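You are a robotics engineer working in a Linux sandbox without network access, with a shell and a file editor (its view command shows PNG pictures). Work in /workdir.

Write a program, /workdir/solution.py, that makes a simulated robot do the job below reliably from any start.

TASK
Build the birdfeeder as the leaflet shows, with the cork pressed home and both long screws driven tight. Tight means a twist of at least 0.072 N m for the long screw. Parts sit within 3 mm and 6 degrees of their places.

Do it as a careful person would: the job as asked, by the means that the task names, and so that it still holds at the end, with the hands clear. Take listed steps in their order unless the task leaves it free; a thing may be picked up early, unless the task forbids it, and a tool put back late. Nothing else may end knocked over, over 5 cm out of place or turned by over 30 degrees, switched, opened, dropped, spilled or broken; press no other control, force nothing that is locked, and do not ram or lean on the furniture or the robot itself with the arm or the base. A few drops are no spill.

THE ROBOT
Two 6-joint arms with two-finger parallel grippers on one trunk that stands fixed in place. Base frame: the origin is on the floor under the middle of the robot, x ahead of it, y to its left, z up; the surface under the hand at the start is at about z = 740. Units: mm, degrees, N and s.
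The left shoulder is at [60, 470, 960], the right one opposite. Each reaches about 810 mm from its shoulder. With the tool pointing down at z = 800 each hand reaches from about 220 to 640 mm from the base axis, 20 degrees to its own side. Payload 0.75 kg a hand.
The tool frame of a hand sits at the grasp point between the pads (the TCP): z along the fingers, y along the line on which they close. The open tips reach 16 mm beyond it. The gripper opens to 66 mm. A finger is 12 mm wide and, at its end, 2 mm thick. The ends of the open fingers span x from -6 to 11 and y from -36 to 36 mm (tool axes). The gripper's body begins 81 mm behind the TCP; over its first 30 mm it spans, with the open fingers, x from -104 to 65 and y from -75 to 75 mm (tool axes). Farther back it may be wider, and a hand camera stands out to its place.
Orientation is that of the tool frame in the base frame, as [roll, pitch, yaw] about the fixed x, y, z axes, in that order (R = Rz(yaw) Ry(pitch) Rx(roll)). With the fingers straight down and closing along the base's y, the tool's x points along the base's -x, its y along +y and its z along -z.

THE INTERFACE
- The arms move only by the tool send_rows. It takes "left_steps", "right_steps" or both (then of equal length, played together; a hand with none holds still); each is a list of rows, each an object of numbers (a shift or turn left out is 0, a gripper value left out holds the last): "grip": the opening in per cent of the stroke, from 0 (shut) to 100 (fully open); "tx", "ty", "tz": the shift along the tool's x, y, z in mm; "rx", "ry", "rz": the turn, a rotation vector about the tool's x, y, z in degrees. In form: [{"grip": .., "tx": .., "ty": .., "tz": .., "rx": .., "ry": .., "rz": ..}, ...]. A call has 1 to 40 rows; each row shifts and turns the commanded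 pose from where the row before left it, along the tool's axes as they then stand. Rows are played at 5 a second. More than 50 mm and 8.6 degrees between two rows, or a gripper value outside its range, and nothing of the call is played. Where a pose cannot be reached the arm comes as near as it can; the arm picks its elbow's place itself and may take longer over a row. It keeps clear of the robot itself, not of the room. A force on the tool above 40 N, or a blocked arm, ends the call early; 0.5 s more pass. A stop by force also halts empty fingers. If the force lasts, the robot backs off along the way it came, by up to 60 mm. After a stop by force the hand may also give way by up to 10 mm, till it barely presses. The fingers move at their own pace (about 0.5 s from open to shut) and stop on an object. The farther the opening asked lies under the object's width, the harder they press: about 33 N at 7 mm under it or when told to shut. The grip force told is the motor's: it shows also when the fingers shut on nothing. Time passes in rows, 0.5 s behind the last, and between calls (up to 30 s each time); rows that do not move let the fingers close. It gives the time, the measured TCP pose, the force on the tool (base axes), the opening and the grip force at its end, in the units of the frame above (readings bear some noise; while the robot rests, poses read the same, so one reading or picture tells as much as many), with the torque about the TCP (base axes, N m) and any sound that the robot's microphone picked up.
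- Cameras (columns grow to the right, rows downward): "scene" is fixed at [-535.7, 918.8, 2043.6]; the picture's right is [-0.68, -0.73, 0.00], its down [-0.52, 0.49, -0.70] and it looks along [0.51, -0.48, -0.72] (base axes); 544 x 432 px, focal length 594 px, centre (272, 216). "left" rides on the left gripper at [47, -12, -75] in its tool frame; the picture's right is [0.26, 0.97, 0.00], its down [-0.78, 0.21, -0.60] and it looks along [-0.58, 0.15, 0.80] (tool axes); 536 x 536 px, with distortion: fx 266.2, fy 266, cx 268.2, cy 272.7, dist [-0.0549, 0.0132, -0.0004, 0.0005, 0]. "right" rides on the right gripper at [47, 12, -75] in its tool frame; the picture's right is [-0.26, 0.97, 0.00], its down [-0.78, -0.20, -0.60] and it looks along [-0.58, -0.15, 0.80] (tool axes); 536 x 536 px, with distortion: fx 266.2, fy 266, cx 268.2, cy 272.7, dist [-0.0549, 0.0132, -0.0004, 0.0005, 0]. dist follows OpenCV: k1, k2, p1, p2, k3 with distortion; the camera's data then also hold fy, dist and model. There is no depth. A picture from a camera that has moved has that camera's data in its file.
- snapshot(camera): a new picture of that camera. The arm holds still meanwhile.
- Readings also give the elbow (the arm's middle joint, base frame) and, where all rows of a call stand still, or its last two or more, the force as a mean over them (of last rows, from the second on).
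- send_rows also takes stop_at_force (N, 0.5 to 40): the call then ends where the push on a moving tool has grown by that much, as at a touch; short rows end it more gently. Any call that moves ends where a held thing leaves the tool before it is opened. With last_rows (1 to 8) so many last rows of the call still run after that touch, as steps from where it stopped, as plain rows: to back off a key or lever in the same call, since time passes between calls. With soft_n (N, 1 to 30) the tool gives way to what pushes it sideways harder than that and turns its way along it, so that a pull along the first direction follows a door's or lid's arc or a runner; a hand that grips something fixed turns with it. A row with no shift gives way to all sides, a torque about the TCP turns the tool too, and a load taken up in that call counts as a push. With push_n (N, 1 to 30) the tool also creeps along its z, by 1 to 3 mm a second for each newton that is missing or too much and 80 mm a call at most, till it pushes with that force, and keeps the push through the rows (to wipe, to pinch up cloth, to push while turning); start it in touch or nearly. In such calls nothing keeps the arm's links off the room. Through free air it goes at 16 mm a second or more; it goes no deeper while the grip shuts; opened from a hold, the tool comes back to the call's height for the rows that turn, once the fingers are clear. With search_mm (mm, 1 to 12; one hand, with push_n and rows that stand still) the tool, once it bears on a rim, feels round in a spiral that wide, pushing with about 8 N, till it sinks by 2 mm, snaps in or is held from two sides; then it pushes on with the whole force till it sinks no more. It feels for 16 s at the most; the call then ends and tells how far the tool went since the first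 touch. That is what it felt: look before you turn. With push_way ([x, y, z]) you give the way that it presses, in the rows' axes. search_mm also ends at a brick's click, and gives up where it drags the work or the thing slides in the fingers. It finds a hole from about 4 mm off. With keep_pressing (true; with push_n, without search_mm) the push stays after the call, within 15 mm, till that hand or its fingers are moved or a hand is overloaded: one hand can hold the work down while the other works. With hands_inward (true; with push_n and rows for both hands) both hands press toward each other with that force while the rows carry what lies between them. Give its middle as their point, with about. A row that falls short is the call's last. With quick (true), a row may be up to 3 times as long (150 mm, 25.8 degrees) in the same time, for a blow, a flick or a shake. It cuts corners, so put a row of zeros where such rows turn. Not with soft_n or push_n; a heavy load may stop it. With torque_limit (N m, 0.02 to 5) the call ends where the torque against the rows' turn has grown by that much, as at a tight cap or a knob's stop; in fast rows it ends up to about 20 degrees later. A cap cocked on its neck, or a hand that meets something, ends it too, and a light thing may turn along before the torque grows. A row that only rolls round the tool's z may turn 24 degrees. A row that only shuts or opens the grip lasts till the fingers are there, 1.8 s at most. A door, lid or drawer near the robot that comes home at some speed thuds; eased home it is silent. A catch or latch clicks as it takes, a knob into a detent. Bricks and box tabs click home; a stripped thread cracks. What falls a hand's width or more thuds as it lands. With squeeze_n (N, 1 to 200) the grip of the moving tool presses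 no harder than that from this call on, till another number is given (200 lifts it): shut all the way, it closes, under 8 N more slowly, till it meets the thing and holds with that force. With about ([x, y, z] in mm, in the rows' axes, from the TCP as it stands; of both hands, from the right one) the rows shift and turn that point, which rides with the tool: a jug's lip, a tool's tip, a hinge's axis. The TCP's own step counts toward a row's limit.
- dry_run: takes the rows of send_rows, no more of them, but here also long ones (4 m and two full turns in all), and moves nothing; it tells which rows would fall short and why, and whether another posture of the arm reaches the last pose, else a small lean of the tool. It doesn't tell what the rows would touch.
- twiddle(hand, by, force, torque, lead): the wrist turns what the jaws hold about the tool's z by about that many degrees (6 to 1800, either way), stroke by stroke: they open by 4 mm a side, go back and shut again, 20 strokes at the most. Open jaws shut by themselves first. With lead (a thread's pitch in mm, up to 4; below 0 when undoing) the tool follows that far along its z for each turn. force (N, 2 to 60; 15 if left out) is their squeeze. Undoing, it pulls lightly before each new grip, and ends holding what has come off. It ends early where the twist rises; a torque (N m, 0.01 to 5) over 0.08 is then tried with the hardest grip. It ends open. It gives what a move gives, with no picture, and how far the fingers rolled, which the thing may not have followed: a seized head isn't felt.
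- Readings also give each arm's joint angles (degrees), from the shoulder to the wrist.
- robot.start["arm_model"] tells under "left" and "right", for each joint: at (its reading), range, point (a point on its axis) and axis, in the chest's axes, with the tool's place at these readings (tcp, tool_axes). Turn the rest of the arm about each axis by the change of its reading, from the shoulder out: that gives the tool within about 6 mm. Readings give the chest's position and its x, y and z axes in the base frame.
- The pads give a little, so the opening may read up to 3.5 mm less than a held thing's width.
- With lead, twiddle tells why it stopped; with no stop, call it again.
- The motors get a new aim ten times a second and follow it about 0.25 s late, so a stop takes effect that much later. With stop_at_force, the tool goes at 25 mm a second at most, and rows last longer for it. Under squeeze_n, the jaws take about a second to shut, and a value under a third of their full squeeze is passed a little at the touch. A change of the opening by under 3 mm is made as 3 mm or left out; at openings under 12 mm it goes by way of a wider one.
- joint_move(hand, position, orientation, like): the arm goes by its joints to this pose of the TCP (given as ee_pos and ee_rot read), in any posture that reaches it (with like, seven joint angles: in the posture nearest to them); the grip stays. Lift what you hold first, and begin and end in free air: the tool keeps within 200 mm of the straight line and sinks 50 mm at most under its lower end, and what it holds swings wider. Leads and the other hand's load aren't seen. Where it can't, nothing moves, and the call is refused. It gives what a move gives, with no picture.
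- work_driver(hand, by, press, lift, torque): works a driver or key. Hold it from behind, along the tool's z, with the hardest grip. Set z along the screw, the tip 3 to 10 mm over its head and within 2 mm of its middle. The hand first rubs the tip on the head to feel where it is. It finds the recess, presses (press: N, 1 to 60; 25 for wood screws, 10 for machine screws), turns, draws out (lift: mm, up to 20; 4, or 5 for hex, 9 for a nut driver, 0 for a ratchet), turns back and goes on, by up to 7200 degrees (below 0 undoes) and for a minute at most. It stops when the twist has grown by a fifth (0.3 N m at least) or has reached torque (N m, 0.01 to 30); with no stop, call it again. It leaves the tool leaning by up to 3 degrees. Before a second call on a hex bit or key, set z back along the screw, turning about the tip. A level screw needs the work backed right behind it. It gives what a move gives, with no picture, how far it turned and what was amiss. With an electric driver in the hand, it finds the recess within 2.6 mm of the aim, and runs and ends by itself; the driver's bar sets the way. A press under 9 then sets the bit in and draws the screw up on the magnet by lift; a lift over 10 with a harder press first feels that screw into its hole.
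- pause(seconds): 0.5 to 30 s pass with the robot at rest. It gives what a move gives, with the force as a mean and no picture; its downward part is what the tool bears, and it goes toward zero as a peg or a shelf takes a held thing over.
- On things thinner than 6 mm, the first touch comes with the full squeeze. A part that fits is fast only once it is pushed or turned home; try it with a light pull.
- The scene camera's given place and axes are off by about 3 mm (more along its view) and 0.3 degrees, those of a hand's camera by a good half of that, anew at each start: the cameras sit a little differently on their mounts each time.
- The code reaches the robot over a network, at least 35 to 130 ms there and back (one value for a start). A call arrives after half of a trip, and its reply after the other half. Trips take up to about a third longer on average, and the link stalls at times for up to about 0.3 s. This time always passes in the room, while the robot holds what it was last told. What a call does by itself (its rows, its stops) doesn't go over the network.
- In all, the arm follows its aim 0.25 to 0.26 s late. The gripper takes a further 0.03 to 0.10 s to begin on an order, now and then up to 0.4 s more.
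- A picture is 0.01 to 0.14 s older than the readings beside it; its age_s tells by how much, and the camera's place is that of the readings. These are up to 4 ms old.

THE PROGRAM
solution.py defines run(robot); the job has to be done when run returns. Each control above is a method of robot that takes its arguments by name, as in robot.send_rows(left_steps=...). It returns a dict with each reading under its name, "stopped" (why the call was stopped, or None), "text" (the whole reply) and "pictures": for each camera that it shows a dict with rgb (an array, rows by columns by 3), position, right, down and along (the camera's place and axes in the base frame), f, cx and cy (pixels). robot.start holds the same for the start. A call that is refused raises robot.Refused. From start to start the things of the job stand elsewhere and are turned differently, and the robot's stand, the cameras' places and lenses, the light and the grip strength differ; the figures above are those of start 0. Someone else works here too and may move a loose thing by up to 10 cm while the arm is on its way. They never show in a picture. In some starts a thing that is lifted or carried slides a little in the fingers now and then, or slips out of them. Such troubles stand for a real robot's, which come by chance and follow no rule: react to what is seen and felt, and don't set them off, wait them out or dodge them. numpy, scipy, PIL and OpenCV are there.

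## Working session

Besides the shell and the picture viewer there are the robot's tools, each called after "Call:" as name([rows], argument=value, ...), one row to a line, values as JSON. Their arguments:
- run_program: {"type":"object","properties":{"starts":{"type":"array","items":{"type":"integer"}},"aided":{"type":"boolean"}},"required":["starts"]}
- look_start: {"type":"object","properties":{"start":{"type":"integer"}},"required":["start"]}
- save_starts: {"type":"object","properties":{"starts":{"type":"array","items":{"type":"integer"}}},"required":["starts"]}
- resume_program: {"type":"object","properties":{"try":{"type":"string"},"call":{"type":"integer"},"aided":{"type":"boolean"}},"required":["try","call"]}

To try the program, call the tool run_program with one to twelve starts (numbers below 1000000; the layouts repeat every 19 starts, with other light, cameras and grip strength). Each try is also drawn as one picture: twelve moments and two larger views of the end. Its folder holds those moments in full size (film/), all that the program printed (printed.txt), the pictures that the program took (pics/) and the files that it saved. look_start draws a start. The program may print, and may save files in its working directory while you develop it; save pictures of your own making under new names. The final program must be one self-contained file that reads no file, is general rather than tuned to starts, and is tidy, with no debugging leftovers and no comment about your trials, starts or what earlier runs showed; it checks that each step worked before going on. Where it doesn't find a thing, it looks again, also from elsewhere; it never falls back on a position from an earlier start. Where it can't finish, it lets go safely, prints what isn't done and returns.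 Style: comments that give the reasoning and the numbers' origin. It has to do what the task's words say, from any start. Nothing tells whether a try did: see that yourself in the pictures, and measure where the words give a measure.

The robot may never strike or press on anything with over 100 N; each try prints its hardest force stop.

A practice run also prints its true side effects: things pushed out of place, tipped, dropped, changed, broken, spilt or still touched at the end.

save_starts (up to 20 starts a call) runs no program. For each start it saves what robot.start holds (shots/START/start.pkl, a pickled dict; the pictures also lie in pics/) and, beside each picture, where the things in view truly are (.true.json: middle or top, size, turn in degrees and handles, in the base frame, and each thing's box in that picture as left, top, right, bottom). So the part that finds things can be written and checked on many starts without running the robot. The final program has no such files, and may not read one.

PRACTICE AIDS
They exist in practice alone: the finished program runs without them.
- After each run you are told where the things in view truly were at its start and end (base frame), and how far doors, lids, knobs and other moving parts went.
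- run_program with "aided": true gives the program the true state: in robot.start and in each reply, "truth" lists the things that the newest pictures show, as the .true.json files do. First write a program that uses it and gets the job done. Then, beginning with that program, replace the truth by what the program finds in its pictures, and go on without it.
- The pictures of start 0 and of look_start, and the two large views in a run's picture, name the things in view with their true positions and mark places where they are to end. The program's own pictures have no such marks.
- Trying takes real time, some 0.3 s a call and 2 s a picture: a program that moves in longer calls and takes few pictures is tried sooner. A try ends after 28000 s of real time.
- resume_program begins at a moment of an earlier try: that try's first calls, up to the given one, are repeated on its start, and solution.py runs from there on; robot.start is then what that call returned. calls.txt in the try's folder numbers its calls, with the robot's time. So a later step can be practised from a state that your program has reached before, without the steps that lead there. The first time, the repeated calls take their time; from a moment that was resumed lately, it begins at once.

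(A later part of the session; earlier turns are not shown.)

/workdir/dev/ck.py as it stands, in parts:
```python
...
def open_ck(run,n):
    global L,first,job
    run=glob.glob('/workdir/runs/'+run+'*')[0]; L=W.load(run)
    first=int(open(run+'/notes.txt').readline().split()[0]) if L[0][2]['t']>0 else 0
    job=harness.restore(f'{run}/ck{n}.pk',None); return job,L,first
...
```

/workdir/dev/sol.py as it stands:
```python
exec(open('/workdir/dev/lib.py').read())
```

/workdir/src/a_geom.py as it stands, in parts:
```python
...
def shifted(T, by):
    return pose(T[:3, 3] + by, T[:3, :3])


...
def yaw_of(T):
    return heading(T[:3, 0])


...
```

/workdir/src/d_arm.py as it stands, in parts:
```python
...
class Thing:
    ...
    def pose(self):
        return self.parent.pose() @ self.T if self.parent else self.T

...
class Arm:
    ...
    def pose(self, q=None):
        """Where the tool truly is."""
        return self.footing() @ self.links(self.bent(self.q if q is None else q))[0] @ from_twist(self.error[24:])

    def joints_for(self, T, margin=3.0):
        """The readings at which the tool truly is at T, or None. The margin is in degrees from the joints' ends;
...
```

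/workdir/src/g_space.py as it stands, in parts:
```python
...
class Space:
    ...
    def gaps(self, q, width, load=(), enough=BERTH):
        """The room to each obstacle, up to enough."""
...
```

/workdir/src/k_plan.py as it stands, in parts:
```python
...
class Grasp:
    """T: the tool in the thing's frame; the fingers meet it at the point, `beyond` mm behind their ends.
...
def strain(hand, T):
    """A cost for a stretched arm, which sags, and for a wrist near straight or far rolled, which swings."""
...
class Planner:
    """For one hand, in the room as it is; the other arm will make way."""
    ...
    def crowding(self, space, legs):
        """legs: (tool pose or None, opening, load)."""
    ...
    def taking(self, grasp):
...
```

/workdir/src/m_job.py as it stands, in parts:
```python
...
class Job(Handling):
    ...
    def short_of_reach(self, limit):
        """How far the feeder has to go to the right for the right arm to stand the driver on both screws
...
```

Call:
run_program(starts=[141,142,143,144,145,146,147,148,149,150,151,152], aided=true)

```text
start 141: the program ran to its end; ended at 1299 s after 536 calls; force stops 0; side effects: none; picture: runs/054_start141/film.png
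truly, at the start (base frame, mm): feeder base middle [548.0, 91.0, 754.0], turned -87.0 degrees; seed wedge middle [275.0, 27.0, 756.0], turned -173.0 degrees; feeder gable middle [616.0, 467.0, 790.0], turned -72.0 degrees; clear pane middle [460.0, 315.0, 782.0], turned -90.0 degrees; feeder perch middle [271.0, 221.0, 746.0], turned -68.0 degrees; feeder gable middle [387.0, 509.0, 790.0], turned -127.0 degrees; clear pane middle [520.0, 315.0, 782.0], turned -90.0 degrees; feeder perch middle [383.0, 309.0, 746.0], turned -100.0 degrees; green feeder roof middle [345.0, -216.0, 761.0], turned -86.0 degrees; feeder hanger middle [528.0, -61.0, 771.0], turned 6.0 degrees; filler cork middle [384.0, -5.0, 752.0], turned -96.0 degrees; long screw middle [530.0, -110.0, 812.0], turned -90.0 degrees; long screw middle [530.0, -160.0, 812.0], turned -90.0 degrees; electric cross screwdriver middle [529.0, -283.0, 899.0], turned -90.0 degrees; cross screwdriver middle [530.0, -366.0, 841.0], turned -90.0 degrees
truly, at the end (base frame, mm): feeder base middle [344.0, -153.0, 754.0], turned -91.0 degrees; seed wedge middle [343.0, -152.0, 772.0], turned -91.0 degrees; feeder gable middle [345.0, -77.0, 806.0], turned -91.0 degrees; feeder perch middle [438.0, -154.0, 756.0], turned -91.0 degrees; feeder gable middle [342.0, -227.0, 806.0], turned 89.0 degrees; clear pane middle [308.0, -151.0, 812.0], turned -91.0 degrees; feeder perch middle [249.0, -150.0, 756.0], turned -91.0 degrees; green feeder roof middle [343.0, -152.0, 853.0], turned -91.0 degrees; feeder hanger middle [343.0, -153.0, 905.0], turned 89.0 degrees; filler cork middle [343.0, -152.0, 874.0], turned -99.0 degrees; long screw middle [342.0, -228.0, 815.0], turned -130.0 degrees; long screw middle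 [345.0, -78.0, 815.0], turned -158.0 degrees; cross screwdriver middle [530.0, -366.0, 841.0], turned -90.0 degrees; electric cross screwdriver middle [530.0, -280.0, 899.0], turned -91.0 degrees; electric cross screwdriver shaft middle [530.0, -282.0, 795.0], turned to -4665.2 degrees (shut 0.0, open 360.0)
truly, parts that move: way bar (green end pushed in: it drives in; red: o slides from -5 (shut) to 5 (open) mm: 5 at the start, 5 to 5 on the way, 5 at the end; electric cross screwdriver shaft turns from 0 (shut) to 360 (open) degrees: 0 at the start, -4665.2 to 0 on the way, -4665.2 at the end
The birdfeeder is built.
calls 536 sim 1299 real 1862 cpu 122 MB 385

start 142: the program ran to its end; ended at 1253 s after 527 calls; force stops 0; side effects: none; picture: runs/054_start142/film.png
truly, at the start (base frame, mm): feeder base middle [366.0, -57.0, 754.0], turned -94.0 degrees; seed wedge middle [198.0, 43.0, 756.0], turned -91.0 degrees; feeder gable middle [414.0, 361.0, 790.0], turned -69.0 degrees; clear pane middle [410.0, 215.0, 782.0], turned -90.0 degrees; feeder perch middle [188.0, 228.0, 746.0], turned -92.0 degrees; feeder gable middle [259.0, 395.0, 790.0], turned -65.0 degrees; clear pane middle [470.0, 215.0, 782.0], turned -90.0 degrees; feeder perch middle [324.0, 230.0, 746.0], turned -92.0 degrees; green feeder roof middle [251.0, -312.0, 761.0], turned -89.0 degrees; feeder hanger middle [408.0, -365.0, 771.0], turned -74.0 degrees; filler cork middle [418.0, -236.0, 752.0], turned -179.0 degrees; long screw middle [480.0, -210.0, 812.0], turned -90.0 degrees; long screw middle [480.0, -260.0, 812.0], turned -90.0 degrees; electric cross screwdriver middle [479.0, -383.0, 899.0], turned -90.0 degrees; way bar (green end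 pushed in: it drives in; red: o middle [474.0, -383.0, 848.0], slid to 5.0 (shut -5.0, open 5.0); cross screwdriver middle [480.0, -466.0, 841.0], turned -90.0 degrees
truly, at the end (base frame, mm): feeder base middle [354.0, -9.0, 754.0], turned -91.0 degrees; feeder gable middle [355.0, 67.0, 806.0], turned -91.0 degrees; feeder perch middle [260.0, -7.0, 756.0], turned 89.0 degrees; feeder gable middle [352.0, -83.0, 806.0], turned 89.0 degrees; clear pane middle [318.0, -7.0, 812.0], turned -91.0 degrees; feeder perch middle [447.0, -12.0, 756.0], turned 89.0 degrees; green feeder roof middle [354.0, -9.0, 853.0], turned -91.0 degrees; feeder hanger middle [354.0, -9.0, 905.0], turned 89.0 degrees; filler cork middle [354.0, -9.0, 874.0], turned -180.0 degrees; electric cross screwdriver middle [479.0, -383.0, 899.0], turned -90.0 degrees; cross screwdriver middle [480.0, -466.0, 841.0], turned -90.0 degrees; way bar (green end pushed in: it drives in; red: o middle [474.0, -383.0, 848.0], slid to 5.0 (shut -5.0, open 5.0); electric cross screwdriver shaft middle [480.0, -383.0, 795.0], turned to 0.0 degrees (shut 0.0, open 360.0)
truly, parts that move: way bar (green end pushed in: it drives in; red: o slides from -5 (shut) to 5 (open) mm: 5 at the start, 5 to 5 on the way, 5 at the end; electric cross screwdriver shaft turns from 0 (shut) to 360 (open) degrees: 0 at the start, 0 to 0 on the way, 0 at the end
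the perch: the fingers do not get to the perch
pushing the feeder: the base is out of reach
pushing the feeder: the base is out of reach
pushing the feeder: the base is out of reach
pushing the feeder: the base is out of reach
Stopped: gave up on pushing the feeder. Not done: driving the screws.
calls 527 sim 1253 real 1857 cpu 152 MB 386

start 143: the program ran to its end; ended at 1334 s after 540 calls; force stops 0; side effects: none; picture: runs/054_start143/film.png
truly, at the start (base frame, mm): feeder base middle [477.0, 77.0, 754.0], turned 103.0 degrees; seed wedge middle [286.0, 160.0, 756.0], turned -95.0 degrees; feeder gable middle [541.0, 487.0, 790.0], turned -107.0 degrees; clear pane middle [460.0, 315.0, 782.0], turned -90.0 degrees; feeder perch middle [254.0, 378.0, 746.0], turned -105.0 degrees; feeder gable middle [423.0, 447.0, 790.0], turned -86.0 degrees; clear pane middle [520.0, 315.0, 782.0], turned -90.0 degrees; feeder perch middle [349.0, 340.0, 756.0], turned -90.0 degrees; green feeder roof middle [300.0, -227.0, 761.0], turned -96.0 degrees; feeder hanger middle [461.0, -195.0, 771.0], turned -98.0 degrees; filler cork middle [288.0, -9.0, 752.0], turned -72.0 degrees; long screw middle [530.0, -110.0, 812.0], turned -90.0 degrees; long screw middle [530.0, -160.0, 812.0], turned -90.0 degrees; electric cross screwdriver middle [529.0, -283.0, 899.0], turned -90.0 degrees; cross screwdriver middle [530.0, -366.0, 841.0], turned -90.0 degrees; leaflet middle [768.0, 224.0, 873.0], turned -99.0 degrees
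truly, at the end (base frame, mm): feeder base middle [343.0, -156.0, 754.0], turned 89.0 degrees; seed wedge middle [343.0, -155.0, 772.0], turned -91.0 degrees; feeder gable middle [345.0, -80.0, 806.0], turned -91.0 degrees; feeder perch middle [249.0, -153.0, 756.0], turned -91.0 degrees; feeder gable middle [342.0, -230.0, 806.0], turned 89.0 degrees; clear pane middle [307.0, -154.0, 812.0], turned -91.0 degrees; feeder perch middle [438.0, -156.0, 756.0], turned -91.0 degrees; green feeder roof middle [343.0, -155.0, 853.0], turned -91.0 degrees; feeder hanger middle [344.0, -155.0, 905.0], turned -92.0 degrees; filler cork middle [343.0, -155.0, 874.0], turned -76.0 degrees; long screw middle [342.0, -231.0, 815.0], turned -130.0 degrees; long screw middle [345.0, -81.0, 815.0], turned -164.0 degrees; cross screwdriver middle [530.0, -366.0, 841.0], turned -90.0 degrees; electric cross screwdriver middle [532.0, -284.0, 899.0], turned -90.0 degrees; way bar (green end pushed in: it drives in; red: o middle [526.0, -283.0, 849.0], slid to 5.0 (shut -5.0, open 5.0); electric cross screwdriver shaft middle [530.0, -283.0, 795.0], turned to -4890.2 degrees (shut 0.0, open 360.0)
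truly, parts that move: way bar (green end pushed in: it drives in; red: o slides from -5 (shut) to 5 (open) mm: 5 at the start, 5 to 5 on the way, 5 at the end; electric cross screwdriver shaft turns from 0 (shut) to 360 (open) degrees: 0 at the start, -4890.2 to 0 on the way, -4890.2 at the end
the base: the fingers do not get to the cork
The birdfeeder is built.
calls 540 sim 1334 real 1839 cpu 127 MB 385

start 144: the program ran to its end; ended at 1367 s after 575 calls; force stops 0; side effects: none; picture: runs/054_start144/film.png
truly, at the start (base frame, mm): feeder base middle [470.0, -36.0, 754.0], turned -95.0 degrees; seed wedge middle [270.0, -22.0, 756.0], turned -121.0 degrees; feeder gable middle [457.0, 403.0, 790.0], turned -81.0 degrees; clear pane middle [460.0, 215.0, 782.0], turned -90.0 degrees; feeder perch middle [257.0, 184.0, 746.0], turned -83.0 degrees; feeder gable middle [317.0, 401.0, 790.0], turned -65.0 degrees; clear pane middle [520.0, 215.0, 782.0], turned -90.0 degrees; feeder perch middle [400.0, 238.0, 746.0], turned -87.0 degrees; green feeder roof middle [387.0, -292.0, 761.0], turned -99.0 degrees; feeder hanger middle [637.0, -126.0, 771.0], turned 76.0 degrees; filler cork middle [262.0, -120.0, 752.0], turned -20.0 degrees; long screw middle [530.0, -210.0, 812.0], turned -90.0 degrees; long screw middle [530.0, -260.0, 812.0], turned -90.0 degrees; electric cross screwdriver middle [529.0, -383.0, 899.0], turned -90.0 degrees; electric cross screwdriver shaft middle [530.0, -383.0, 795.0], turned to 0.0 degrees (shut 0.0, open 360.0); cross screwdriver middle [530.0, -466.0, 841.0], turned -90.0 degrees
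truly, at the end (base frame, mm): feeder base middle [336.0, -165.0, 754.0], turned -92.0 degrees; seed wedge middle [335.0, -164.0, 772.0], turned 88.0 degrees; feeder gable middle [338.0, -89.0, 806.0], turned -92.0 degrees; feeder perch middle [430.0, -166.0, 756.0], turned -92.0 degrees; feeder gable middle [334.0, -239.0, 806.0], turned 88.0 degrees; clear pane middle [300.0, -163.0, 812.0], turned -92.0 degrees; feeder perch middle [241.0, -161.0, 756.0], turned -92.0 degrees; green feeder roof middle [335.0, -164.0, 853.0], turned -92.0 degrees; feeder hanger middle [335.0, -164.0, 905.0], turned 89.0 degrees; filler cork middle [335.0, -164.0, 874.0], turned -21.0 degrees; long screw middle [338.0, -90.0, 815.0], turned -126.0 degrees; long screw middle [333.0, -240.0, 815.0], turned -101.0 degrees; electric cross screwdriver middle [530.0, -384.0, 899.0], turned -90.0 degrees; cross screwdriver middle [530.0, -466.0, 841.0], turned -90.0 degrees; way bar (green end pushed in: it drives in; red: o middle [525.0, -384.0, 848.0], slid to 5.0 (shut -5.0, open 5.0); electric cross screwdriver shaft middle [530.0, -383.0, 795.0], turned to -4861.8 degrees (shut 0.0, open 360.0)
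truly, parts that move: electric cross screwdriver shaft turns from 0 (shut) to 360 (open) degrees: 0 at the start, -4861.8 to 0 on the way, -4861.8 at the end; way bar (green end pushed in: it drives in; red: o slides from -5 (shut) to 5 (open) mm: 5 at the start, 5 to 5 on the way, 5 at the end
the gable: the left arm was stopped: stopped in row 8 (left hand): the held thing left the tool; the commanded pose is now the measured one
The birdfeeder is built.
calls 575 sim 1367 real 1925 cpu 125 MB 373

start 145: the program ran to its end; ended at 1469 s after 599 calls; force stops 0; side effects: none; picture: runs/054_start145/film.png
truly, at the start (base frame, mm): feeder base middle [390.0, -54.0, 754.0], turned 6.0 degrees; seed wedge middle [208.0, 50.0, 756.0], turned -88.0 degrees; feeder gable middle [468.0, 411.0, 790.0], turned -69.0 degrees; clear pane middle [410.0, 215.0, 782.0], turned -90.0 degrees; feeder perch middle [336.0, 221.0, 746.0], turned -93.0 degrees; feeder gable middle [340.0, 433.0, 790.0], turned -107.0 degrees; clear pane middle [470.0, 215.0, 782.0], turned -90.0 degrees; feeder perch middle [299.0, 240.0, 756.0], turned -90.0 degrees; green feeder roof middle [276.0, -347.0, 761.0], turned -109.0 degrees; feeder hanger middle [641.0, -254.0, 771.0], turned 92.0 degrees; filler cork middle [231.0, -81.0, 752.0], turned -57.0 degrees; long screw middle [480.0, -210.0, 812.0], turned -90.0 degrees; long screw middle [480.0, -260.0, 812.0], turned -90.0 degrees; electric cross screwdriver middle [479.0, -383.0, 899.0], turned -90.0 degrees; way bar (green end pushed in: it drives in; red: o middle [474.0, -383.0, 848.0], slid to 5.0 (shut -5.0, open 5.0); cross screwdriver middle [480.0, -466.0, 841.0], turned -90.0 degrees
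truly, at the end (base frame, mm): feeder base middle [347.0, -165.0, 754.0], turned 88.0 degrees; seed wedge middle [347.0, -164.0, 772.0], turned -92.0 degrees; feeder gable middle [350.0, -90.0, 806.0], turned -92.0 degrees; feeder perch middle [253.0, -161.0, 756.0], turned -92.0 degrees; feeder gable middle [345.0, -239.0, 806.0], turned 88.0 degrees; clear pane middle [311.0, -163.0, 812.0], turned -92.0 degrees; feeder perch middle [441.0, -168.0, 756.0], turned -92.0 degrees; green feeder roof middle [347.0, -164.0, 853.0], turned -92.0 degrees; feeder hanger middle [347.0, -164.0, 905.0], turned 88.0 degrees; filler cork middle [347.0, -164.0, 874.0], turned -54.0 degrees; long screw middle [350.0, -90.0, 815.0], turned -129.0 degrees; long screw middle [345.0, -240.0, 815.0], turned -48.0 degrees; electric cross screwdriver middle [477.0, -382.0, 899.0], turned -90.0 degrees; cross screwdriver middle [480.0, -466.0, 841.0], turned -90.0 degrees; way bar (green end pushed in: it drives in; red: o middle [474.0, -382.0, 848.0], slid to 5.0 (shut -5.0, open 5.0); electric cross screwdriver shaft middle [480.0, -382.0, 795.0], turned to -8224.4 degrees (shut 0.0, open 360.0)
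truly, parts that move: way bar (green end pushed in: it drives in; red: o slides from -5 (shut) to 5 (open) mm: 5 at the start, 5 to 5 on the way, 5 at the end; electric cross screwdriver shaft turns from 0 (shut) to 360 (open) degrees: 0 at the start, -8224.4 to 0 on the way, -8224.4 at the end
The birdfeeder is built.
calls 599 sim 1469 real 2179 cpu 164 MB 375

start 146: the program ran to its end; ended at 1240 s after 528 calls; force stops 0; side effects: none; picture: runs/054_start146/film.png
truly, at the start (base frame, mm): feeder base middle [473.0, -37.0, 754.0], turned 101.0 degrees; seed wedge middle [296.0, 30.0, 756.0], turned -96.0 degrees; feeder gable middle [605.0, 326.0, 790.0], turned -97.0 degrees; clear pane middle [460.0, 215.0, 782.0], turned -90.0 degrees; feeder perch middle [229.0, 250.0, 746.0], turned -95.0 degrees; feeder gable middle [436.0, 354.0, 790.0], turned -91.0 degrees; clear pane middle [520.0, 215.0, 782.0], turned -90.0 degrees; feeder perch middle [381.0, 217.0, 746.0], turned -97.0 degrees; green feeder roof middle [295.0, -336.0, 761.0], turned -93.0 degrees; feeder hanger middle [447.0, -276.0, 771.0], turned -97.0 degrees; filler cork middle [253.0, -65.0, 752.0], turned -87.0 degrees; long screw middle [530.0, -210.0, 812.0], turned -90.0 degrees; long screw middle [530.0, -260.0, 812.0], turned -90.0 degrees; electric cross screwdriver middle [529.0, -383.0, 899.0], turned -90.0 degrees; cross screwdriver middle [530.0, -466.0, 841.0], turned -90.0 degrees
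truly, at the end (base frame, mm): feeder base middle [340.0, -160.0, 754.0], turned 88.0 degrees; seed wedge middle [340.0, -159.0, 772.0], turned -92.0 degrees; feeder gable middle [342.0, -84.0, 806.0], turned -92.0 degrees; feeder perch middle [434.0, -162.0, 756.0], turned -92.0 degrees; feeder gable middle [337.0, -234.0, 806.0], turned 88.0 degrees; clear pane middle [303.0, -158.0, 812.0], turned -92.0 degrees; feeder perch middle [246.0, -156.0, 756.0], turned -92.0 degrees; green feeder roof middle [341.0, -159.0, 853.0], turned -92.0 degrees; feeder hanger middle [341.0, -159.0, 905.0], turned -92.0 degrees; filler cork middle [341.0, -159.0, 874.0], turned -80.0 degrees; long screw middle [338.0, -235.0, 815.0], turned -127.0 degrees; long screw middle [342.0, -85.0, 815.0], turned -106.0 degrees; electric cross screwdriver middle [528.0, -381.0, 899.0], turned -90.0 degrees; cross screwdriver middle [530.0, -466.0, 841.0], turned -90.0 degrees; way bar (green end pushed in: it drives in; red: o middle [524.0, -381.0, 848.0], slid to 5.0 (shut -5.0, open 5.0); electric cross screwdriver shaft middle [530.0, -382.0, 795.0], turned to -4935.0 degrees (shut 0.0, open 360.0)
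truly, parts that move: way bar (green end pushed in: it drives in; red: o slides from -5 (shut) to 5 (open) mm: 5 at the start, 5 to 5 on the way, 5 at the end; electric cross screwdriver shaft turns from 0 (shut) to 360 (open) degrees: 0 at the start, -4935 to 0 on the way, -4935 at the end
The birdfeeder is built.
calls 528 sim 1240 real 1726 cpu 121 MB 386

start 147: the program ran to its end; ended at 607 s after 190 calls; force stops 0; side effects: none; picture: runs/054_start147/film.png
truly, at the start (base frame, mm): feeder base middle [429.0, -16.0, 754.0], turned -81.0 degrees; seed wedge middle [247.0, -9.0, 756.0], turned -103.0 degrees; feeder gable middle [532.0, 421.0, 790.0], turned -55.0 degrees; clear pane middle [460.0, 215.0, 782.0], turned -90.0 degrees; feeder perch middle [250.0, 210.0, 746.0], turned -73.0 degrees; feeder gable middle [264.0, 389.0, 790.0], turned -87.0 degrees; clear pane middle [520.0, 215.0, 782.0], turned -90.0 degrees; feeder perch middle [379.0, 245.0, 746.0], turned -91.0 degrees; green feeder roof middle [303.0, -339.0, 761.0], turned -97.0 degrees; feeder hanger middle [446.0, -258.0, 771.0], turned -83.0 degrees; filler cork middle [592.0, 11.0, 752.0], turned -2.0 degrees; long screw middle [530.0, -210.0, 812.0], turned -90.0 degrees; long screw middle [530.0, -260.0, 812.0], turned -90.0 degrees; electric cross screwdriver middle [529.0, -382.0, 899.0], turned -90.0 degrees; way bar (green end pushed in: it drives in; red: o middle [524.0, -382.0, 848.0], slid to 5.0 (shut -5.0, open 5.0); cross screwdriver middle [530.0, -466.0, 841.0], turned -90.0 degrees
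truly, at the end (base frame, mm): feeder base middle [341.0, 10.0, 754.0], turned -90.0 degrees; seed wedge middle [245.0, -14.0, 756.0], turned -90.0 degrees; feeder gable middle [532.0, 421.0, 790.0], turned -55.0 degrees; clear pane middle [460.0, 215.0, 782.0], turned -90.0 degrees; feeder perch middle [375.0, 441.0, 746.0], turned -45.0 degrees; feeder gable middle [264.0, 389.0, 790.0], turned -87.0 degrees; clear pane middle [520.0, 215.0, 782.0], turned -90.0 degrees; feeder perch middle [379.0, 245.0, 746.0], turned -91.0 degrees; green feeder roof middle [303.0, -339.0, 761.0], turned -97.0 degrees; feeder hanger middle [446.0, -258.0, 771.0], turned -83.0 degrees; filler cork middle [592.0, 11.0, 752.0], turned -2.0 degrees; electric cross screwdriver middle [529.0, -382.0, 899.0], turned -90.0 degrees; cross screwdriver middle [530.0, -466.0, 841.0], turned -90.0 degrees; way bar (green end pushed in: it drives in; red: o middle [524.0, -382.0, 848.0], slid to 5.0 (shut -5.0, open 5.0); electric cross screwdriver shaft middle [530.0, -382.0, 795.0], turned to 0.0 degrees (shut 0.0, open 360.0)
truly, parts that move: way bar (green end pushed in: it drives in; red: o slides from -5 (shut) to 5 (open) mm: 5 at the start, 5 to 5 on the way, 5 at the end; electric cross screwdriver shaft turns from 0 (shut) to 360 (open) degrees: 0 at the start, 0 to 0 on the way, 0 at the end
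the base: the left arm was stopped: stopped in row 8 (left hand): the held thing left the tool; the commanded pose is now the measured one
the wedge: the grasp missed the wedge
the wedge: it is out of reach
the wedge: it is out of reach
the wedge: it is out of reach
Stopped: gave up on the wedge. Not done: fitting the wedge, fitting the perch, fitting the gable, fitting the pane, fitting the roof, fitting the cork, pressing the cork, fitting the hanger, fitting the screw, driving the screws.
calls 190 sim 607 real 1062 cpu 362 MB 386

start 148: the program ran to its end; ended at 1967 s after 837 calls; force stops 0; side effects: none; picture: runs/054_start148/film.png
truly, at the start (base frame, mm): feeder base middle [537.0, 51.0, 754.0], turned -4.0 degrees; seed wedge middle [289.0, 132.0, 756.0], turned -87.0 degrees; feeder gable middle [651.0, 432.0, 790.0], turned -80.0 degrees; clear pane middle [510.0, 315.0, 782.0], turned -90.0 degrees; feeder perch middle [275.0, 340.0, 746.0], turned -89.0 degrees; feeder gable middle [509.0, 474.0, 790.0], turned -100.0 degrees; clear pane middle [570.0, 315.0, 782.0], turned -90.0 degrees; feeder perch middle [445.0, 295.0, 746.0], turned -94.0 degrees; green feeder roof middle [365.0, -224.0, 761.0], turned -92.0 degrees; feeder hanger middle [512.0, -234.0, 771.0], turned 85.0 degrees; filler cork middle [363.0, -7.0, 752.0], turned -125.0 degrees; long screw middle [580.0, -110.0, 812.0], turned -90.0 degrees; long screw middle [580.0, -160.0, 812.0], turned -90.0 degrees; electric cross screwdriver middle [579.0, -282.0, 899.0], turned -90.0 degrees; way bar (green end pushed in: it drives in; red: o middle [574.0, -282.0, 848.0], slid to 5.0 (shut -5.0, open 5.0); cross screwdriver middle [580.0, -366.0,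 841.0], turned -90.0 degrees
truly, at the end (base frame, mm): feeder base middle [331.0, -153.0, 754.0], turned -92.0 degrees; seed wedge middle [332.0, -153.0, 772.0], turned 88.0 degrees; feeder gable middle [334.0, -78.0, 806.0], turned -92.0 degrees; feeder perch middle [237.0, -149.0, 756.0], turned -92.0 degrees; feeder gable middle [329.0, -228.0, 806.0], turned 88.0 degrees; clear pane middle [296.0, -151.0, 812.0], turned -92.0 degrees; feeder perch middle [426.0, -156.0, 756.0], turned -92.0 degrees; green feeder roof middle [331.0, -152.0, 853.0], turned -92.0 degrees; feeder hanger middle [332.0, -153.0, 905.0], turned -93.0 degrees; filler cork middle [331.0, -152.0, 874.0], turned -127.0 degrees; long screw middle [334.0, -78.0, 815.0], turned -179.0 degrees; long screw middle [329.0, -228.0, 815.0], turned -117.0 degrees; cross screwdriver middle [580.0, -366.0, 841.0], turned -90.0 degrees; electric cross screwdriver middle [579.0, -282.0, 899.0], turned -90.0 degrees; way bar (green end pushed in: it drives in; red: o middle [574.0, -283.0, 848.0], slid to 5.0 (shut -5.0, open 5.0); electric cross screwdriver shaft middle [580.0, -283.0, 795.0], turned to -4816.2 degrees (shut 0.0, open 360.0)
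truly, parts that move: way bar (green end pushed in: it drives in; red: o slides from -5 (shut) to 5 (open) mm: 5 at the start, 5 to 5 on the way, 5 at the end; electric cross screwdriver shaft turns from 0 (shut) to 360 (open) degrees: 0 at the start, -4816.2 to 0 on the way, -4816.2 at the end
the base: the left arm was stopped: stopped in row 7 (left hand): the held thing left the tool; the commanded pose is now the measured one
the perch: the perch is lost
the screw: the screw does not go in
the screw: the screw sticks
The birdfeeder is built.
calls 837 sim 1967 real 3477 cpu 169 MB 373

start 149: the program ran to its end; ended at 1305 s after 525 calls; force stops 0; side effects: none; picture: runs/054_start149/film.png
truly, at the start (base frame, mm): feeder base middle [508.0, 32.0, 754.0], turned -96.0 degrees; seed wedge middle [324.0, -26.0, 756.0], turned -58.0 degrees; feeder gable middle [566.0, 476.0, 790.0], turned -120.0 degrees; clear pane middle [510.0, 265.0, 782.0], turned -90.0 degrees; feeder perch middle [295.0, 290.0, 746.0], turned -96.0 degrees; feeder gable middle [382.0, 471.0, 790.0], turned -89.0 degrees; clear pane middle [570.0, 265.0, 782.0], turned -90.0 degrees; feeder perch middle [431.0, 274.0, 746.0], turned -95.0 degrees; green feeder roof middle [346.0, -261.0, 761.0], turned -94.0 degrees; feeder hanger middle [649.0, -199.0, 771.0], turned -115.0 degrees; filler cork middle [493.0, -221.0, 752.0], turned -66.0 degrees; long screw middle [580.0, -160.0, 812.0], turned -90.0 degrees; long screw middle [580.0, -210.0, 812.0], turned -90.0 degrees; electric cross screwdriver middle [579.0, -333.0, 899.0], turned -90.0 degrees; cross screwdriver middle [580.0, -416.0, 841.0], turned -90.0 degrees
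truly, at the end (base frame, mm): feeder base middle [346.0, -162.0, 754.0], turned -90.0 degrees; seed wedge middle [346.0, -161.0, 772.0], turned -90.0 degrees; feeder gable middle [347.0, -87.0, 806.0], turned -91.0 degrees; feeder perch middle [252.0, -160.0, 756.0], turned -90.0 degrees; feeder gable middle [345.0, -237.0, 806.0], turned 89.0 degrees; clear pane middle [310.0, -161.0, 812.0], turned -91.0 degrees; feeder perch middle [440.0, -162.0, 756.0], turned -90.0 degrees; green feeder roof middle [346.0, -161.0, 853.0], turned -91.0 degrees; feeder hanger middle [346.0, -162.0, 905.0], turned -91.0 degrees; filler cork middle [346.0, -161.0, 874.0], turned -97.0 degrees; long screw middle [346.0, -237.0, 815.0], turned -124.0 degrees; long screw middle [347.0, -87.0, 815.0], turned -154.0 degrees; cross screwdriver middle [580.0, -416.0, 841.0], turned -90.0 degrees; electric cross screwdriver middle [579.0, -331.0, 899.0], turned -91.0 degrees; way bar (green end pushed in: it drives in; red: o middle [574.0, -331.0, 848.0], slid to 5.0 (shut -5.0, open 5.0); electric cross screwdriver shaft middle [580.0, -332.0, 795.0], turned to -4686.5 degrees (shut 0.0, open 360.0)
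truly, parts that move: way bar (green end pushed in: it drives in; red: o slides from -5 (shut) to 5 (open) mm: 5 at the start, 5 to 5 on the way, 5 at the end; electric cross screwdriver shaft turns from 0 (shut) to 360 (open) degrees: 0 at the start, -4686.5 to 0 on the way, -4686.5 at the end
The birdfeeder is built.
calls 525 sim 1305 real 1861 cpu 129 MB 391

start 150: the program ran to its end; ended at 1257 s after 520 calls; force stops 0; side effects: none; picture: runs/054_start150/film.png
truly, at the start (base frame, mm): feeder base middle [531.0, 47.0, 754.0], turned 86.0 degrees; seed wedge middle [307.0, 53.0, 756.0], turned -64.0 degrees; feeder gable middle [589.0, 406.0, 790.0], turned -65.0 degrees; clear pane middle [460.0, 265.0, 782.0], turned -90.0 degrees; feeder perch middle [220.0, 287.0, 746.0], turned -93.0 degrees; feeder gable middle [382.0, 448.0, 790.0], turned -115.0 degrees; clear pane middle [520.0, 265.0, 782.0], turned -90.0 degrees; feeder perch middle [393.0, 301.0, 746.0], turned -80.0 degrees; green feeder roof middle [301.0, -242.0, 761.0], turned -92.0 degrees; feeder hanger middle [447.0, -173.0, 771.0], turned -116.0 degrees; filler cork middle [375.0, -49.0, 752.0], turned -91.0 degrees; long screw middle [530.0, -160.0, 812.0], turned -90.0 degrees; long screw middle [530.0, -210.0, 812.0], turned -90.0 degrees; electric cross screwdriver middle [529.0, -333.0, 899.0], turned -90.0 degrees; way bar (green end pushed in: it drives in; red: o middle [524.0, -333.0, 848.0], slid to 5.0 (shut -5.0, open 5.0); cross screwdriver middle [530.0, -416.0, 841.0], turned -90.0 degrees
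truly, at the end (base frame, mm): feeder base middle [340.0, -163.0, 754.0], turned 88.0 degrees; seed wedge middle [339.0, -162.0, 772.0], turned -92.0 degrees; feeder gable middle [343.0, -88.0, 806.0], turned -93.0 degrees; feeder perch middle [245.0, -158.0, 756.0], turned -92.0 degrees; feeder gable middle [337.0, -238.0, 806.0], turned 88.0 degrees; clear pane middle [304.0, -161.0, 812.0], turned -92.0 degrees; feeder perch middle [434.0, -166.0, 756.0], turned -92.0 degrees; green feeder roof middle [340.0, -163.0, 853.0], turned -93.0 degrees; feeder hanger middle [339.0, -163.0, 905.0], turned -93.0 degrees; filler cork middle [340.0, -163.0, 874.0], turned -30.0 degrees; long screw middle [343.0, -88.0, 815.0], turned -161.0 degrees; long screw middle [337.0, -238.0, 815.0], turned 135.0 degrees; cross screwdriver middle [530.0, -416.0, 841.0], turned -90.0 degrees; electric cross screwdriver middle [530.0, -331.0, 899.0], turned -90.0 degrees; way bar (green end pushed in: it drives in; red: o middle [525.0, -332.0, 848.0], slid to 5.0 (shut -5.0, open 5.0); electric cross screwdriver shaft middle [530.0, -332.0, 795.0], turned to -4807.3 degrees (shut 0.0, open 360.0)
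truly, parts that move: way bar (green end pushed in: it drives in; red: o slides from -5 (shut) to 5 (open) mm: 5 at the start, 5 to 5 on the way, 5 at the end; electric cross screwdriver shaft turns from 0 (shut) to 360 (open) degrees: 0 at the start, -4807.3 to 0 on the way, -4807.3 at the end
The birdfeeder is built.
calls 520 sim 1257 real 1723 cpu 108 MB 387

start 151: the program ran to its end; ended at 1227 s after 513 calls; force stops 0; side effects: none; picture: runs/054_start151/film.png
truly, at the start (base frame, mm): feeder base middle [429.0, 10.0, 754.0], turned -114.0 degrees; seed wedge middle [245.0, 53.0, 756.0], turned -87.0 degrees; feeder gable middle [395.0, 445.0, 790.0], turned -56.0 degrees; clear pane middle [410.0, 265.0, 782.0], turned -90.0 degrees; feeder perch middle [205.0, 301.0, 746.0], turned -86.0 degrees; feeder gable middle [281.0, 486.0, 790.0], turned -95.0 degrees; clear pane middle [470.0, 265.0, 782.0], turned -90.0 degrees; feeder perch middle [333.0, 305.0, 746.0], turned -91.0 degrees; green feeder roof middle [266.0, -302.0, 761.0], turned -102.0 degrees; feeder hanger middle [416.0, -241.0, 771.0], turned -95.0 degrees; filler cork middle [245.0, -129.0, 752.0], turned -18.0 degrees; long screw middle [480.0, -160.0, 812.0], turned -90.0 degrees; long screw middle [480.0, -210.0, 812.0], turned -90.0 degrees; electric cross screwdriver middle [479.0, -333.0, 899.0], turned -90.0 degrees; way bar (green end pushed in: it drives in; red: o middle [474.0, -333.0, 848.0], slid to 5.0 (shut -5.0, open 5.0); cross screwdriver middle [480.0, -416.0, 841.0], turned -90.0 degrees
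truly, at the end (base frame, mm): feeder base middle [340.0, -162.0, 754.0], turned -91.0 degrees; seed wedge middle [340.0, -161.0, 772.0], turned 89.0 degrees; feeder gable middle [342.0, -86.0, 806.0], turned -91.0 degrees; feeder perch middle [246.0, -159.0, 756.0], turned -91.0 degrees; feeder gable middle [339.0, -236.0, 806.0], turned 89.0 degrees; clear pane middle [305.0, -160.0, 812.0], turned -91.0 degrees; feeder perch middle [435.0, -162.0, 756.0], turned -91.0 degrees; green feeder roof middle [340.0, -161.0, 853.0], turned 89.0 degrees; feeder hanger middle [341.0, -161.0, 905.0], turned -91.0 degrees; filler cork middle [340.0, -161.0, 874.0], turned -50.0 degrees; long screw middle [342.0, -87.0, 815.0], turned 124.0 degrees; long screw middle [339.0, -237.0, 815.0], turned -140.0 degrees; cross screwdriver middle [480.0, -416.0, 841.0], turned -90.0 degrees; electric cross screwdriver middle [478.0, -331.0, 899.0], turned -90.0 degrees; way bar (green end pushed in: it drives in; red: o middle [474.0, -331.0, 848.0], slid to 5.0 (shut -5.0, open 5.0); electric cross screwdriver shaft middle [480.0, -332.0, 795.0], turned to -4779.6 degrees (shut 0.0, open 360.0)
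truly, parts that move: way bar (green end pushed in: it drives in; red: o slides from -5 (shut) to 5 (open) mm: 5 at the start, 5 to 5 on the way, 5 at the end; electric cross screwdriver shaft turns from 0 (shut) to 360 (open) degrees: 0 at the start, -4779.6 to 0 on the way, -4779.6 at the end
The birdfeeder is built.
calls 513 sim 1227 real 1734 cpu 108 MB 384

start 152: the program ran to its end; ended at 1323 s after 547 calls; force stops 0; side effects: none; picture: runs/054_start152/film.png
truly, at the start (base frame, mm): feeder base middle [447.0, 30.0, 754.0], turned -104.0 degrees; seed wedge middle [261.0, 10.0, 756.0], turned -78.0 degrees; feeder gable middle [453.0, 395.0, 790.0], turned -99.0 degrees; clear pane middle [410.0, 265.0, 782.0], turned -90.0 degrees; feeder perch middle [215.0, 283.0, 746.0], turned -91.0 degrees; feeder gable middle [260.0, 479.0, 790.0], turned -115.0 degrees; clear pane middle [470.0, 265.0, 782.0], turned -90.0 degrees; feeder perch middle [368.0, 313.0, 746.0], turned -92.0 degrees; green feeder roof middle [255.0, -277.0, 761.0], turned -84.0 degrees; feeder hanger middle [411.0, -225.0, 771.0], turned -105.0 degrees; filler cork middle [216.0, 136.0, 752.0], turned 28.0 degrees; long screw middle [480.0, -160.0, 812.0], turned -90.0 degrees; long screw middle [480.0, -210.0, 812.0], turned -90.0 degrees; electric cross screwdriver middle [479.0, -332.0, 899.0], turned -90.0 degrees; cross screwdriver middle [480.0, -416.0, 841.0], turned -90.0 degrees
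truly, at the end (base frame, mm): feeder base middle [344.0, -163.0, 754.0], turned -90.0 degrees; feeder perch middle [250.0, -161.0, 756.0], turned -90.0 degrees; feeder gable middle [343.0, -237.0, 806.0], turned 90.0 degrees; feeder perch middle [439.0, -162.0, 756.0], turned 90.0 degrees; green feeder roof middle [344.0, -162.0, 853.0], turned -91.0 degrees; feeder hanger middle [344.0, -161.0, 905.0], turned -91.0 degrees; filler cork middle [344.0, -162.0, 874.0], turned 59.0 degrees; long screw middle [344.0, -238.0, 815.0], turned -138.0 degrees; cross screwdriver middle [480.0, -416.0, 841.0], turned -90.0 degrees; electric cross screwdriver middle [478.0, -330.0, 899.0], turned -91.0 degrees; way bar (green end pushed in: it drives in; red: o middle [474.0, -331.0, 848.0], slid to 5.0 (shut -5.0, open 5.0); electric cross screwdriver shaft middle [480.0, -332.0, 795.0], turned to -4673.3 degrees (shut 0.0, open 360.0)
truly, parts that move: electric cross screwdriver shaft turns from 0 (shut) to 360 (open) degrees: 0 at the start, -4673.3 to 0 on the way, -4673.3 at the end; way bar (green end pushed in: it drives in; red: o slides from -5 (shut) to 5 (open) mm: 5 at the start, 5 to 5 on the way, 5 at the end
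The birdfeeder is built.
calls 547 sim 1323 real 1955 cpu 119 MB 386
```

```bash
cd /workdir; grep -v "  see\|watch\|settle" runs/054_start147/notes.txt | sed -n '14,60p' | cut -c1-200; echo; tail -22 runs/054_start142/notes.txt | cut -c1-200; cat dev/ck.py
```

```text
 36   98 find gable 0.23806302 0.58 [257.7 390.4 740. ] -86.15
 36   98 find wedge 0.4866022 0.62 [244.1 -5.8 740. ] 77.38
 36   98 find pane rack 0.28195754 0.53 [485.7 219. 740. ] 90.49
 36   98 find perch 0.5270165 0.46 [374.3 245. 746. ] 89.79
 36   98 find perch 0.50307024 0.40 [249.2 211.2 746. ] 107.63
 36   98 find cork 0.36984378 0.52 [589.1 19. 740. ] -0.00
 36   98 find hanger 0.2923466 0.61 [ 448.3 -251.4 740. ] 98.21
 36   98 ===== the base
 36   98 way 6.17 [338. 10.] ['wedge', 'perch']
 36   98 plan wedge left cost 5.10 grasp [-3.96 19.99 0.7 ]  goal [426.4 -7.2 756. ] 100.26 0
 38  126   slide wedge 331 240 [6. 0.]
 40  129   slide wedge 321 230 [6. 0.]
 42  134 grip wedge 39.20 [-0.23 -0.19 0.61 0.14 0.14 -0.09]
 45  140 TROUBLE the base the left arm was stopped: stopped in row 8 (left hand): the held thing left the tool; the commanded pose is now the measured one
 45  140 ===== the base
 53  163 still wedge 0.25
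 53  163 way 5.17 [338. 10.] ['perch']
 53  163 plan perch left cost 6.92 grasp [-18.7 12.4 177.8]  goal [370. 440. 746.] 135.00 0.00
 55  185   slide perch 299 291 [-6. -0.]
 57  188   slide perch 264 250 [6. 0.]
 59  192 grip perch 10.40 [ 0.55 0.12 0.05 -0.1  0.07 -0.06]
 61  195   slide perch 106 109 [-14. -0.]
 63  204   slide perch 152 156 [6. 0.]
 69  213   slide perch 309 304 [-6. -0.]
 69  213 ===== the base
 69  213 way 1.17 [338. 10.] []
 69  213 drag left 3.62 [ 5. -71.  36.6] 14
 72  220   slide base 628 364 [6. 0.]
 74  224   slide base 258 198 [6. 0.]
 76  228 grip base 7.60 [-1.24 0.77 -1.02 -0.13 -0.05 0.08]
 82  240   slide base 583 357 [-6. -0.]
 82  240 dragged [341.3 11.6 740. ] 90.33
 82  240 ===== the wedge
 82  240 plan wedge right cost 2.35 grasp [ -0.  -0. -180.]  goal [341.3 11.6 756. ] 90.33 0
 85  254   slide wedge 145 171 [38. 0.]
 85  254 ===== the wedge
 85  254 plan wedge left cost 2.21 grasp [0. 0. 0.]  goal [341.2 11.6 756. ] 90.32 0
 88  272   slide wedge 105 112 [-30. -0.]
 91  276   slide wedge 74 108 [ 0. 30.]
 91  276 ===== the wedge
 91  276 plan wedge left cost 2.21 grasp [ -0.  -0. -180.]  goal [341.1 11.7 756. ] 90.31 0
 94  290   slide wedge 114 114 [10. 0.]
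 94  290 ===== the wedge
 94  290 plan wedge left cost 2.21 grasp [ -0.  -0. -180.]  goal [341.1 11.6 756. ] 90.31 0
 96  293   slide wedge 145 173 [ -0. -26.]
 96  293 ===== the wedge
 96  293 plan wedge left cost 2.21 grasp [ -0.  -0. -180.]  goal [341.1 11.6 756. ] 90.31 0

516 1226   see r roof  420 [ 0.04 -0.16 0.09 -0.02 -0.02 -0.02]
516 1226   see r hanger MOVED 196 > 381 [-1.78 0.46 0.09 -0.07 -0.05 0.4 ]
516 1226   see r screw  130 [ 0.26 0.97 -0.  0.5 -0.14 -0.01]
516 1226   off [ -0.7 -0.4 102.9  0.3  0.3 -0.1] sd [1.06 8.02 1.08 4.34 0.58 2.33]
518 1229   go 104.50 [0.56 0.33 0.26 0.13 0.12 0.02]
519 1233   go 94.00 [ 0.38 3.42 -1.93 0.31 -0.27 -0.19]
520 1236   go 75.03 [ 1.  1.73 -0.67 0.27 -0.17 -0.05]
521 1238   go 58.00 [-0.02 1.36 -0.6  0.12 0.01 -0.08]
526 1245   see r base  86 [-0.05 0.18 -0.09 0.01 0.01 0. ]
526 1245   see r roof  615 [ 0.11 -0.21 -0.16 -0.05 0.01 0. ]
526 1245   see r hanger MOVED 157 > 300 [ 1.72 -0.84 -0.02 -0.06 0.03 -0.33]
526 1245   see r screw  29 [-0.02 0.09 -1.01 -0.2 -0.07 0. ]
526 1245 seated? screw [0.02 0.05 1.99] [-0.02 0.05 -1.98 -0.2 -0.07 0. ]
526 1245 seated? screw [0.02 0.05 1.99] [-0.02 0.05 -1.98 -0.2 -0.07 0. ]
526 1245 ===== pushing the feeder
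526 1245 TROUBLE pushing the feeder the base is out of reach
526 1245 ===== pushing the feeder
526 1245 TROUBLE pushing the feeder the base is out of reach
526 1245 ===== pushing the feeder
526 1245 TROUBLE pushing the feeder the base is out of reach
526 1245 ===== pushing the feeder
526 1245 TROUBLE pushing the feeder the base is out of reach
"load a checkpoint offline: job, L, first = open_ck('019',438); view(n) gives the picture of call n as a View"
import sys; sys.path.insert(0,'/workdir/dev')
import sol, harness, wrap as W
from sol import *
def open_ck(run,n):
    global L,first,job
    run=glob.glob('/workdir/runs/'+run+'*')[0]; L=W.load(run)
    first=int(open(run+'/notes.txt').readline().split()[0]) if L[0][2]['t']>0 else 0
    job=harness.restore(f'{run}/ck{n}.pk',None); return job,L,first
def view(n):
    (nm,p),=W.unpack(L[n-first][2])['pictures'].items(); h=getattr(job.bench,nm)
    w=next(l[2][nm+'_grip_width'] for l in L[n-first::-1] if nm+'_grip_width' in l[2])
    return View(h,p,h.solve(given_pose(p)@inv(h.mount)),w)
def crop(v,things,centre,r=40,size=480,draw=True):
    c=v.lens.project(apply(inv(v.pose()),[centre]))[0]; sc=size/(2*r)
    M=np.array([[-sc,0,size/2+sc*c[0]],[0,-sc,size/2+sc*c[1]]])
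    im=cv2.warpAffine(np.clip(v.image,0,255).astype(np.uint8)[:,:,::-1],M,(size,size),flags=cv2.INTER_CUBIC)
    for i,t in enumerate(things if draw else []):
        T=inv(v.pose())@t.pose(); rows=v.visible(t.shape,T,job.bench.screens(v,t)[:-1])
        for u,w in v.lens.project(apply(T,rows[:,:3]))@M[:,:2].T+M[:,2]:
            cv2.circle(im,(int(round(u)),int(round(w))),2,[(0,255,255),(255,255,0),(0,0,255),(255,0,255)][i%4],-1)
    return im
```

```bash
cd /workdir; python dev/tr.py 054_start147 42 190 "seed wedge@" all | cut -c1-250 | head -70
```

```text
42 send grip wedge 39.20 [-0.23 -0.19 0.61 0.14 0.14 -0.09] || see(247 -9 756 y-103 t0)
43 send  || see(247 -9 781 y-103 t0)
44 snap  see l wedge 513 [-0.54 0.37 0.58 1.54 0.66 0.02] 
45 send TROUBLE the base the left arm was stopped: stopped in row 8 (left hand): the held thing left the tool; the commanded pose is now the measured one; ===== the base || see(278 -15 756 y-97 t0)
53 snap still wedge 0.25; way 5.17 [338. 10.] ['perch']; plan perch left cost 6.92 grasp [-18.7 12.4 177.8] goal [370. 440. 746.] 135.00 0.00 
55 snap  see l perch 445 [ 1.51 1.15 -0.03 -0. 0. -0.43];  slide perch 299 291 [-6. -0.] 
57 snap  see l perch 441 [ 0.05 0.21 -0.02 -0.01 -0. -0. ];  slide perch 264 250 [6. 0.];  settle [ 1.03 0.26 -0.52] 
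58 send  settle [ 0.17 0.7 -0.05] 
59 send grip perch 10.40 [ 0.55 0.12 0.05 -0.1 0.07 -0.06] 
61 snap  see l perch 199 [ 0.03 -0.06 0.12 1.91 0.43 1.15];  slide perch 106 109 [-14. -0.] 
63 snap  see l perch MOVED 250 > 335 [-0.09 0.09 -0.28 -0. 0.05 0.18];  slide perch 152 156 [6. 0.] 
69 snap  see l perch 483 [-0.26 -3.78 0.04 -0.01 -0. 0.13];  slide perch 309 304 [-6. -0.]; ===== the base; way 1.17 [338. 10.] []; drag left 3.62 [ 5. -71. 36.6] 14 
72 snap  see l base 1374 [-9.13 0.14 0.41 0.07 -0.02 -1.28];  slide base 628 364 [6. 0.] 
74 snap  see l base 638 [ 0.15 -0.17 -0.01 -0.01 0.01 0.01];  slide base 258 198 [6. 0.];  settle [-0.03 0.38 0.54] 
75 send  settle [ 1.21 -0.1 1.4 ] 
76 send grip base 7.60 [-1.24 0.77 -1.02 -0.13 -0.05 0.08] 
77 send  || see(246 -14 756 y-90 t0)
78 send  || see(245 -14 756 y-90 t0)
82 snap  see l base 1224 [-0.64 -0.06 0.07 0.02 0.01 -0.14];  slide base 583 357 [-6. -0.]; dragged [341.3 11.6 740. ] 90.33; ===== the wedge; plan wedge right cost 2.35 grasp [  
85 snap  see r wedge MOVED 271 > 390 [16.9 -2.1 66.5 6.2 -1.3 -4.2];  slide wedge 145 171 [38. 0.];  see r wedge 383 [2.61 0. 0.06 0. 0.33 0. ]; ===== the wedge; plan wedge left  
88 snap  see l wedge MOVED 151 > 190 [-6.9 1.71 -0.15 -0. 0.3 0. ];  slide wedge 105 112 [-30. -0.] 
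91 snap  see l wedge MOVED 0 > 156 [ 0.39 8.26 -0.23 0.32 -0.23 -0.17];  slide wedge 74 108 [ 0. 30.];  see l wedge 268 [-0. 0.15 -0.08 0.03 -0.05 0.01]; ===== the wedge; plan we 
94 snap  see l wedge MOVED 111 > 164 [10.52 10.14 0.06 0.12 -0.04 -0.19];  slide wedge 114 114 [10. 0.]; ===== the wedge; plan wedge left cost 2.21 grasp [ -0. -0. -180.] goal [3 
96 snap  see l wedge MOVED 0 > 207 [ 3.36 5.31 -0.03 0.14 -0.05 0.21];  slide wedge 145 173 [ -0. -26.];  see l wedge MOVED 167 > 205 [-3.45 -0.19 -0.01 -0.11 -0.05 0.6 ]; =====  
98 snap  see l wedge MOVED 0 > 242 [ 0.32 -9.28 -0.03 -0.02 -0.05 -0.37];  slide wedge 164 143 [6. 0.] 
100 snap  see l wedge MOVED 200 > 275 [-2.31 -3.33 -0.15 -0.12 0.01 -0.09];  slide wedge 133 131 [26. 0.];  settle [-3.79 3.96 3.67] 
101 send  settle [ 0.25 -1.18 -2.04] 
102 send  settle [-0.11 1.28 -1.23] 
103 send  settle [ 1.15 -1.36 1.32] 
104 send  settle [-0.45 -0.74 0.04] 
105 send grip wedge 0.00 [-0.69 -0.34 -0.01 0.04 -0.18 -0.07] 
106 send TROUBLE the wedge the grasp missed the wedge; ===== the wedge 
113 snap still wedge 0.21; find wedge 0.27997345 0.36 [245.6 -13.2 740. ] 90.13; TROUBLE the wedge it is out of reach; ===== the wedge 
120 snap still wedge 0.55; TROUBLE the wedge it is out of reach; ===== the wedge 
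126 snap still wedge 0.45; TROUBLE the wedge it is out of reach; ===== the wedge 
130 snap still wedge 0.36; find wedge 0.41495296 0.35 [245.6 -12.4 740. ] 89.98 
144 snap still wedge 0.48; find wedge 0.51312244 0.48 [245.7 -12.3 740. ] 90.25 
180 snap still wedge 0.53; find wedge 0.5313377 0.53 [245.6 -11.9 740. ] 90.46; find wedge 0.043095235 0.22 [653.1 580.6 740. ] 0.59; plan wedge left cost 2.98 grasp [ 15.7 0. -17 
183 snap  see l wedge 163 [ 2.14 -1.39 -0.45 -0.04 0.01 -0.24];  slide wedge 75 102 [ -0. -34.];  see l wedge 219 [ 0. -0.23 -0. 0. -0. -0.04]; ===== the wedge; plan wedge left co 
186 snap  see l wedge MOVED 0 > 127 [ 2.68 -0.59 -0.02 -0. 0. 0.27];  slide wedge 31 43 [ 0. 38.];  see l wedge 137 [-0.28 1.99 0.06 -0. -0.01 0.03] 
```

```bash
cd /workdir; cat > tmp/t.py <<'EOF'
exec(open('dev/ck.py').read())
job,L,first=open_ck('054_start142',526)
b=job.bench
for t in b.things: print(t.kind.name, np.round(t.pose()[:3,3]), round(yaw_of(t.pose())), t.lost)
by=job.short_of_reach(0.2); print('by',by, job.short_of_reach(0.9))
end = math.copysign(1, job.base.pose()[1, 0]); way=-end*job.base.pose()[:3,0]; shove=(by+7)*way
touches = [Grasp((end * 119, 0, 14), 90 + 90 * end * s, s * pitch, 0, OPENING, OPENING, 20, cost=-2) for s in SIGNS for pitch in (35, 45, 55)]
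for hand in b.hands:
    P=Planner(b,hand,job.base)
    for t in touches:
        T=job.base.pose()@t.T
        q=hand.joints_for(T)
        print(hand.name,[round(strain(hand,shifted(T,v)),1) for v in (0*EZ,shove,20*EZ)],P.taking(t),[round(P.crowding(P.after,[(shifted(T,s*shove),66,())]),1) for s in (.33,.67,1)], None if q is None else np.round(sorted(P.before.gaps(q,66))[:2],1))
EOF
python tmp/t.py
```

```text
base [347.  -9. 740.] 89 False
leaflet [662. 256. 740.] -100 False
roof [347.  -8. 832.] 89 False
driver [ 471. -384.  746.] 90 False
driver block [ 471. -425.  740.] 90 False
hand driver [ 471. -467.  740.] 90 False
screw block [ 476. -235.  740.] 90 False
screw [349.  66. 757.] -91 False
screw [345. -84. 754.] 179 False
perch rack [262. 240. 740.] 90 False
gable [345. -83. 756.] 89 False
gable [348.  66. 756.] -91 False
wedge [347.  -9. 758.] 88 False
pane rack [433. 215. 740.] 90 False
pane [312.  -8. 778.] 89 False
pane [383.  -9. 778.] 89 False
perch [253.  -7. 756.] -91 False
perch [441. -10. 756.] -91 False
cork [347.  -8. 862.] -1 False
hanger [347.  -9. 874.] -91 False
by 160 135
left [np.float64(0.2), np.float64(0.1), np.float64(0.1)] inf [np.float64(0.0), np.float64(0.0), np.float64(0.0)] [0. 4.]
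left [np.float64(0.9), np.float64(0.4), np.float64(0.7)] inf [np.float64(3.0), np.float64(2.8), np.float64(2.6)] [-2.4  1.2]
left [np.float64(1.8), np.float64(1.7), np.float64(1.6)] inf [inf, inf, inf] [-26.7  -5.3]
left [np.float64(0.2), np.float64(0.0), np.float64(0.1)] inf [np.float64(0.0), np.float64(0.0), np.float64(0.0)] [0.  4.7]
left [np.float64(0.9), np.float64(0.3), np.float64(0.6)] inf [np.float64(0.0), np.float64(0.0), np.float64(0.0)] [-1.8  4.9]
left [np.float64(1.8), np.float64(1.6), np.float64(1.6)] inf [np.float64(0.4), np.float64(0.0), np.float64(0.0)] [-3.7  6.2]
right [inf, inf, inf] inf [inf, inf, inf] None
right [inf, inf, inf] inf [inf, inf, inf] None
right [inf, inf, inf] inf [inf, inf, inf] None
right [inf, inf, inf] inf [inf, inf, inf] None
right [inf, inf, inf] inf [inf, inf, inf] None
right [inf, inf, inf] inf [inf, inf, inf] None
```

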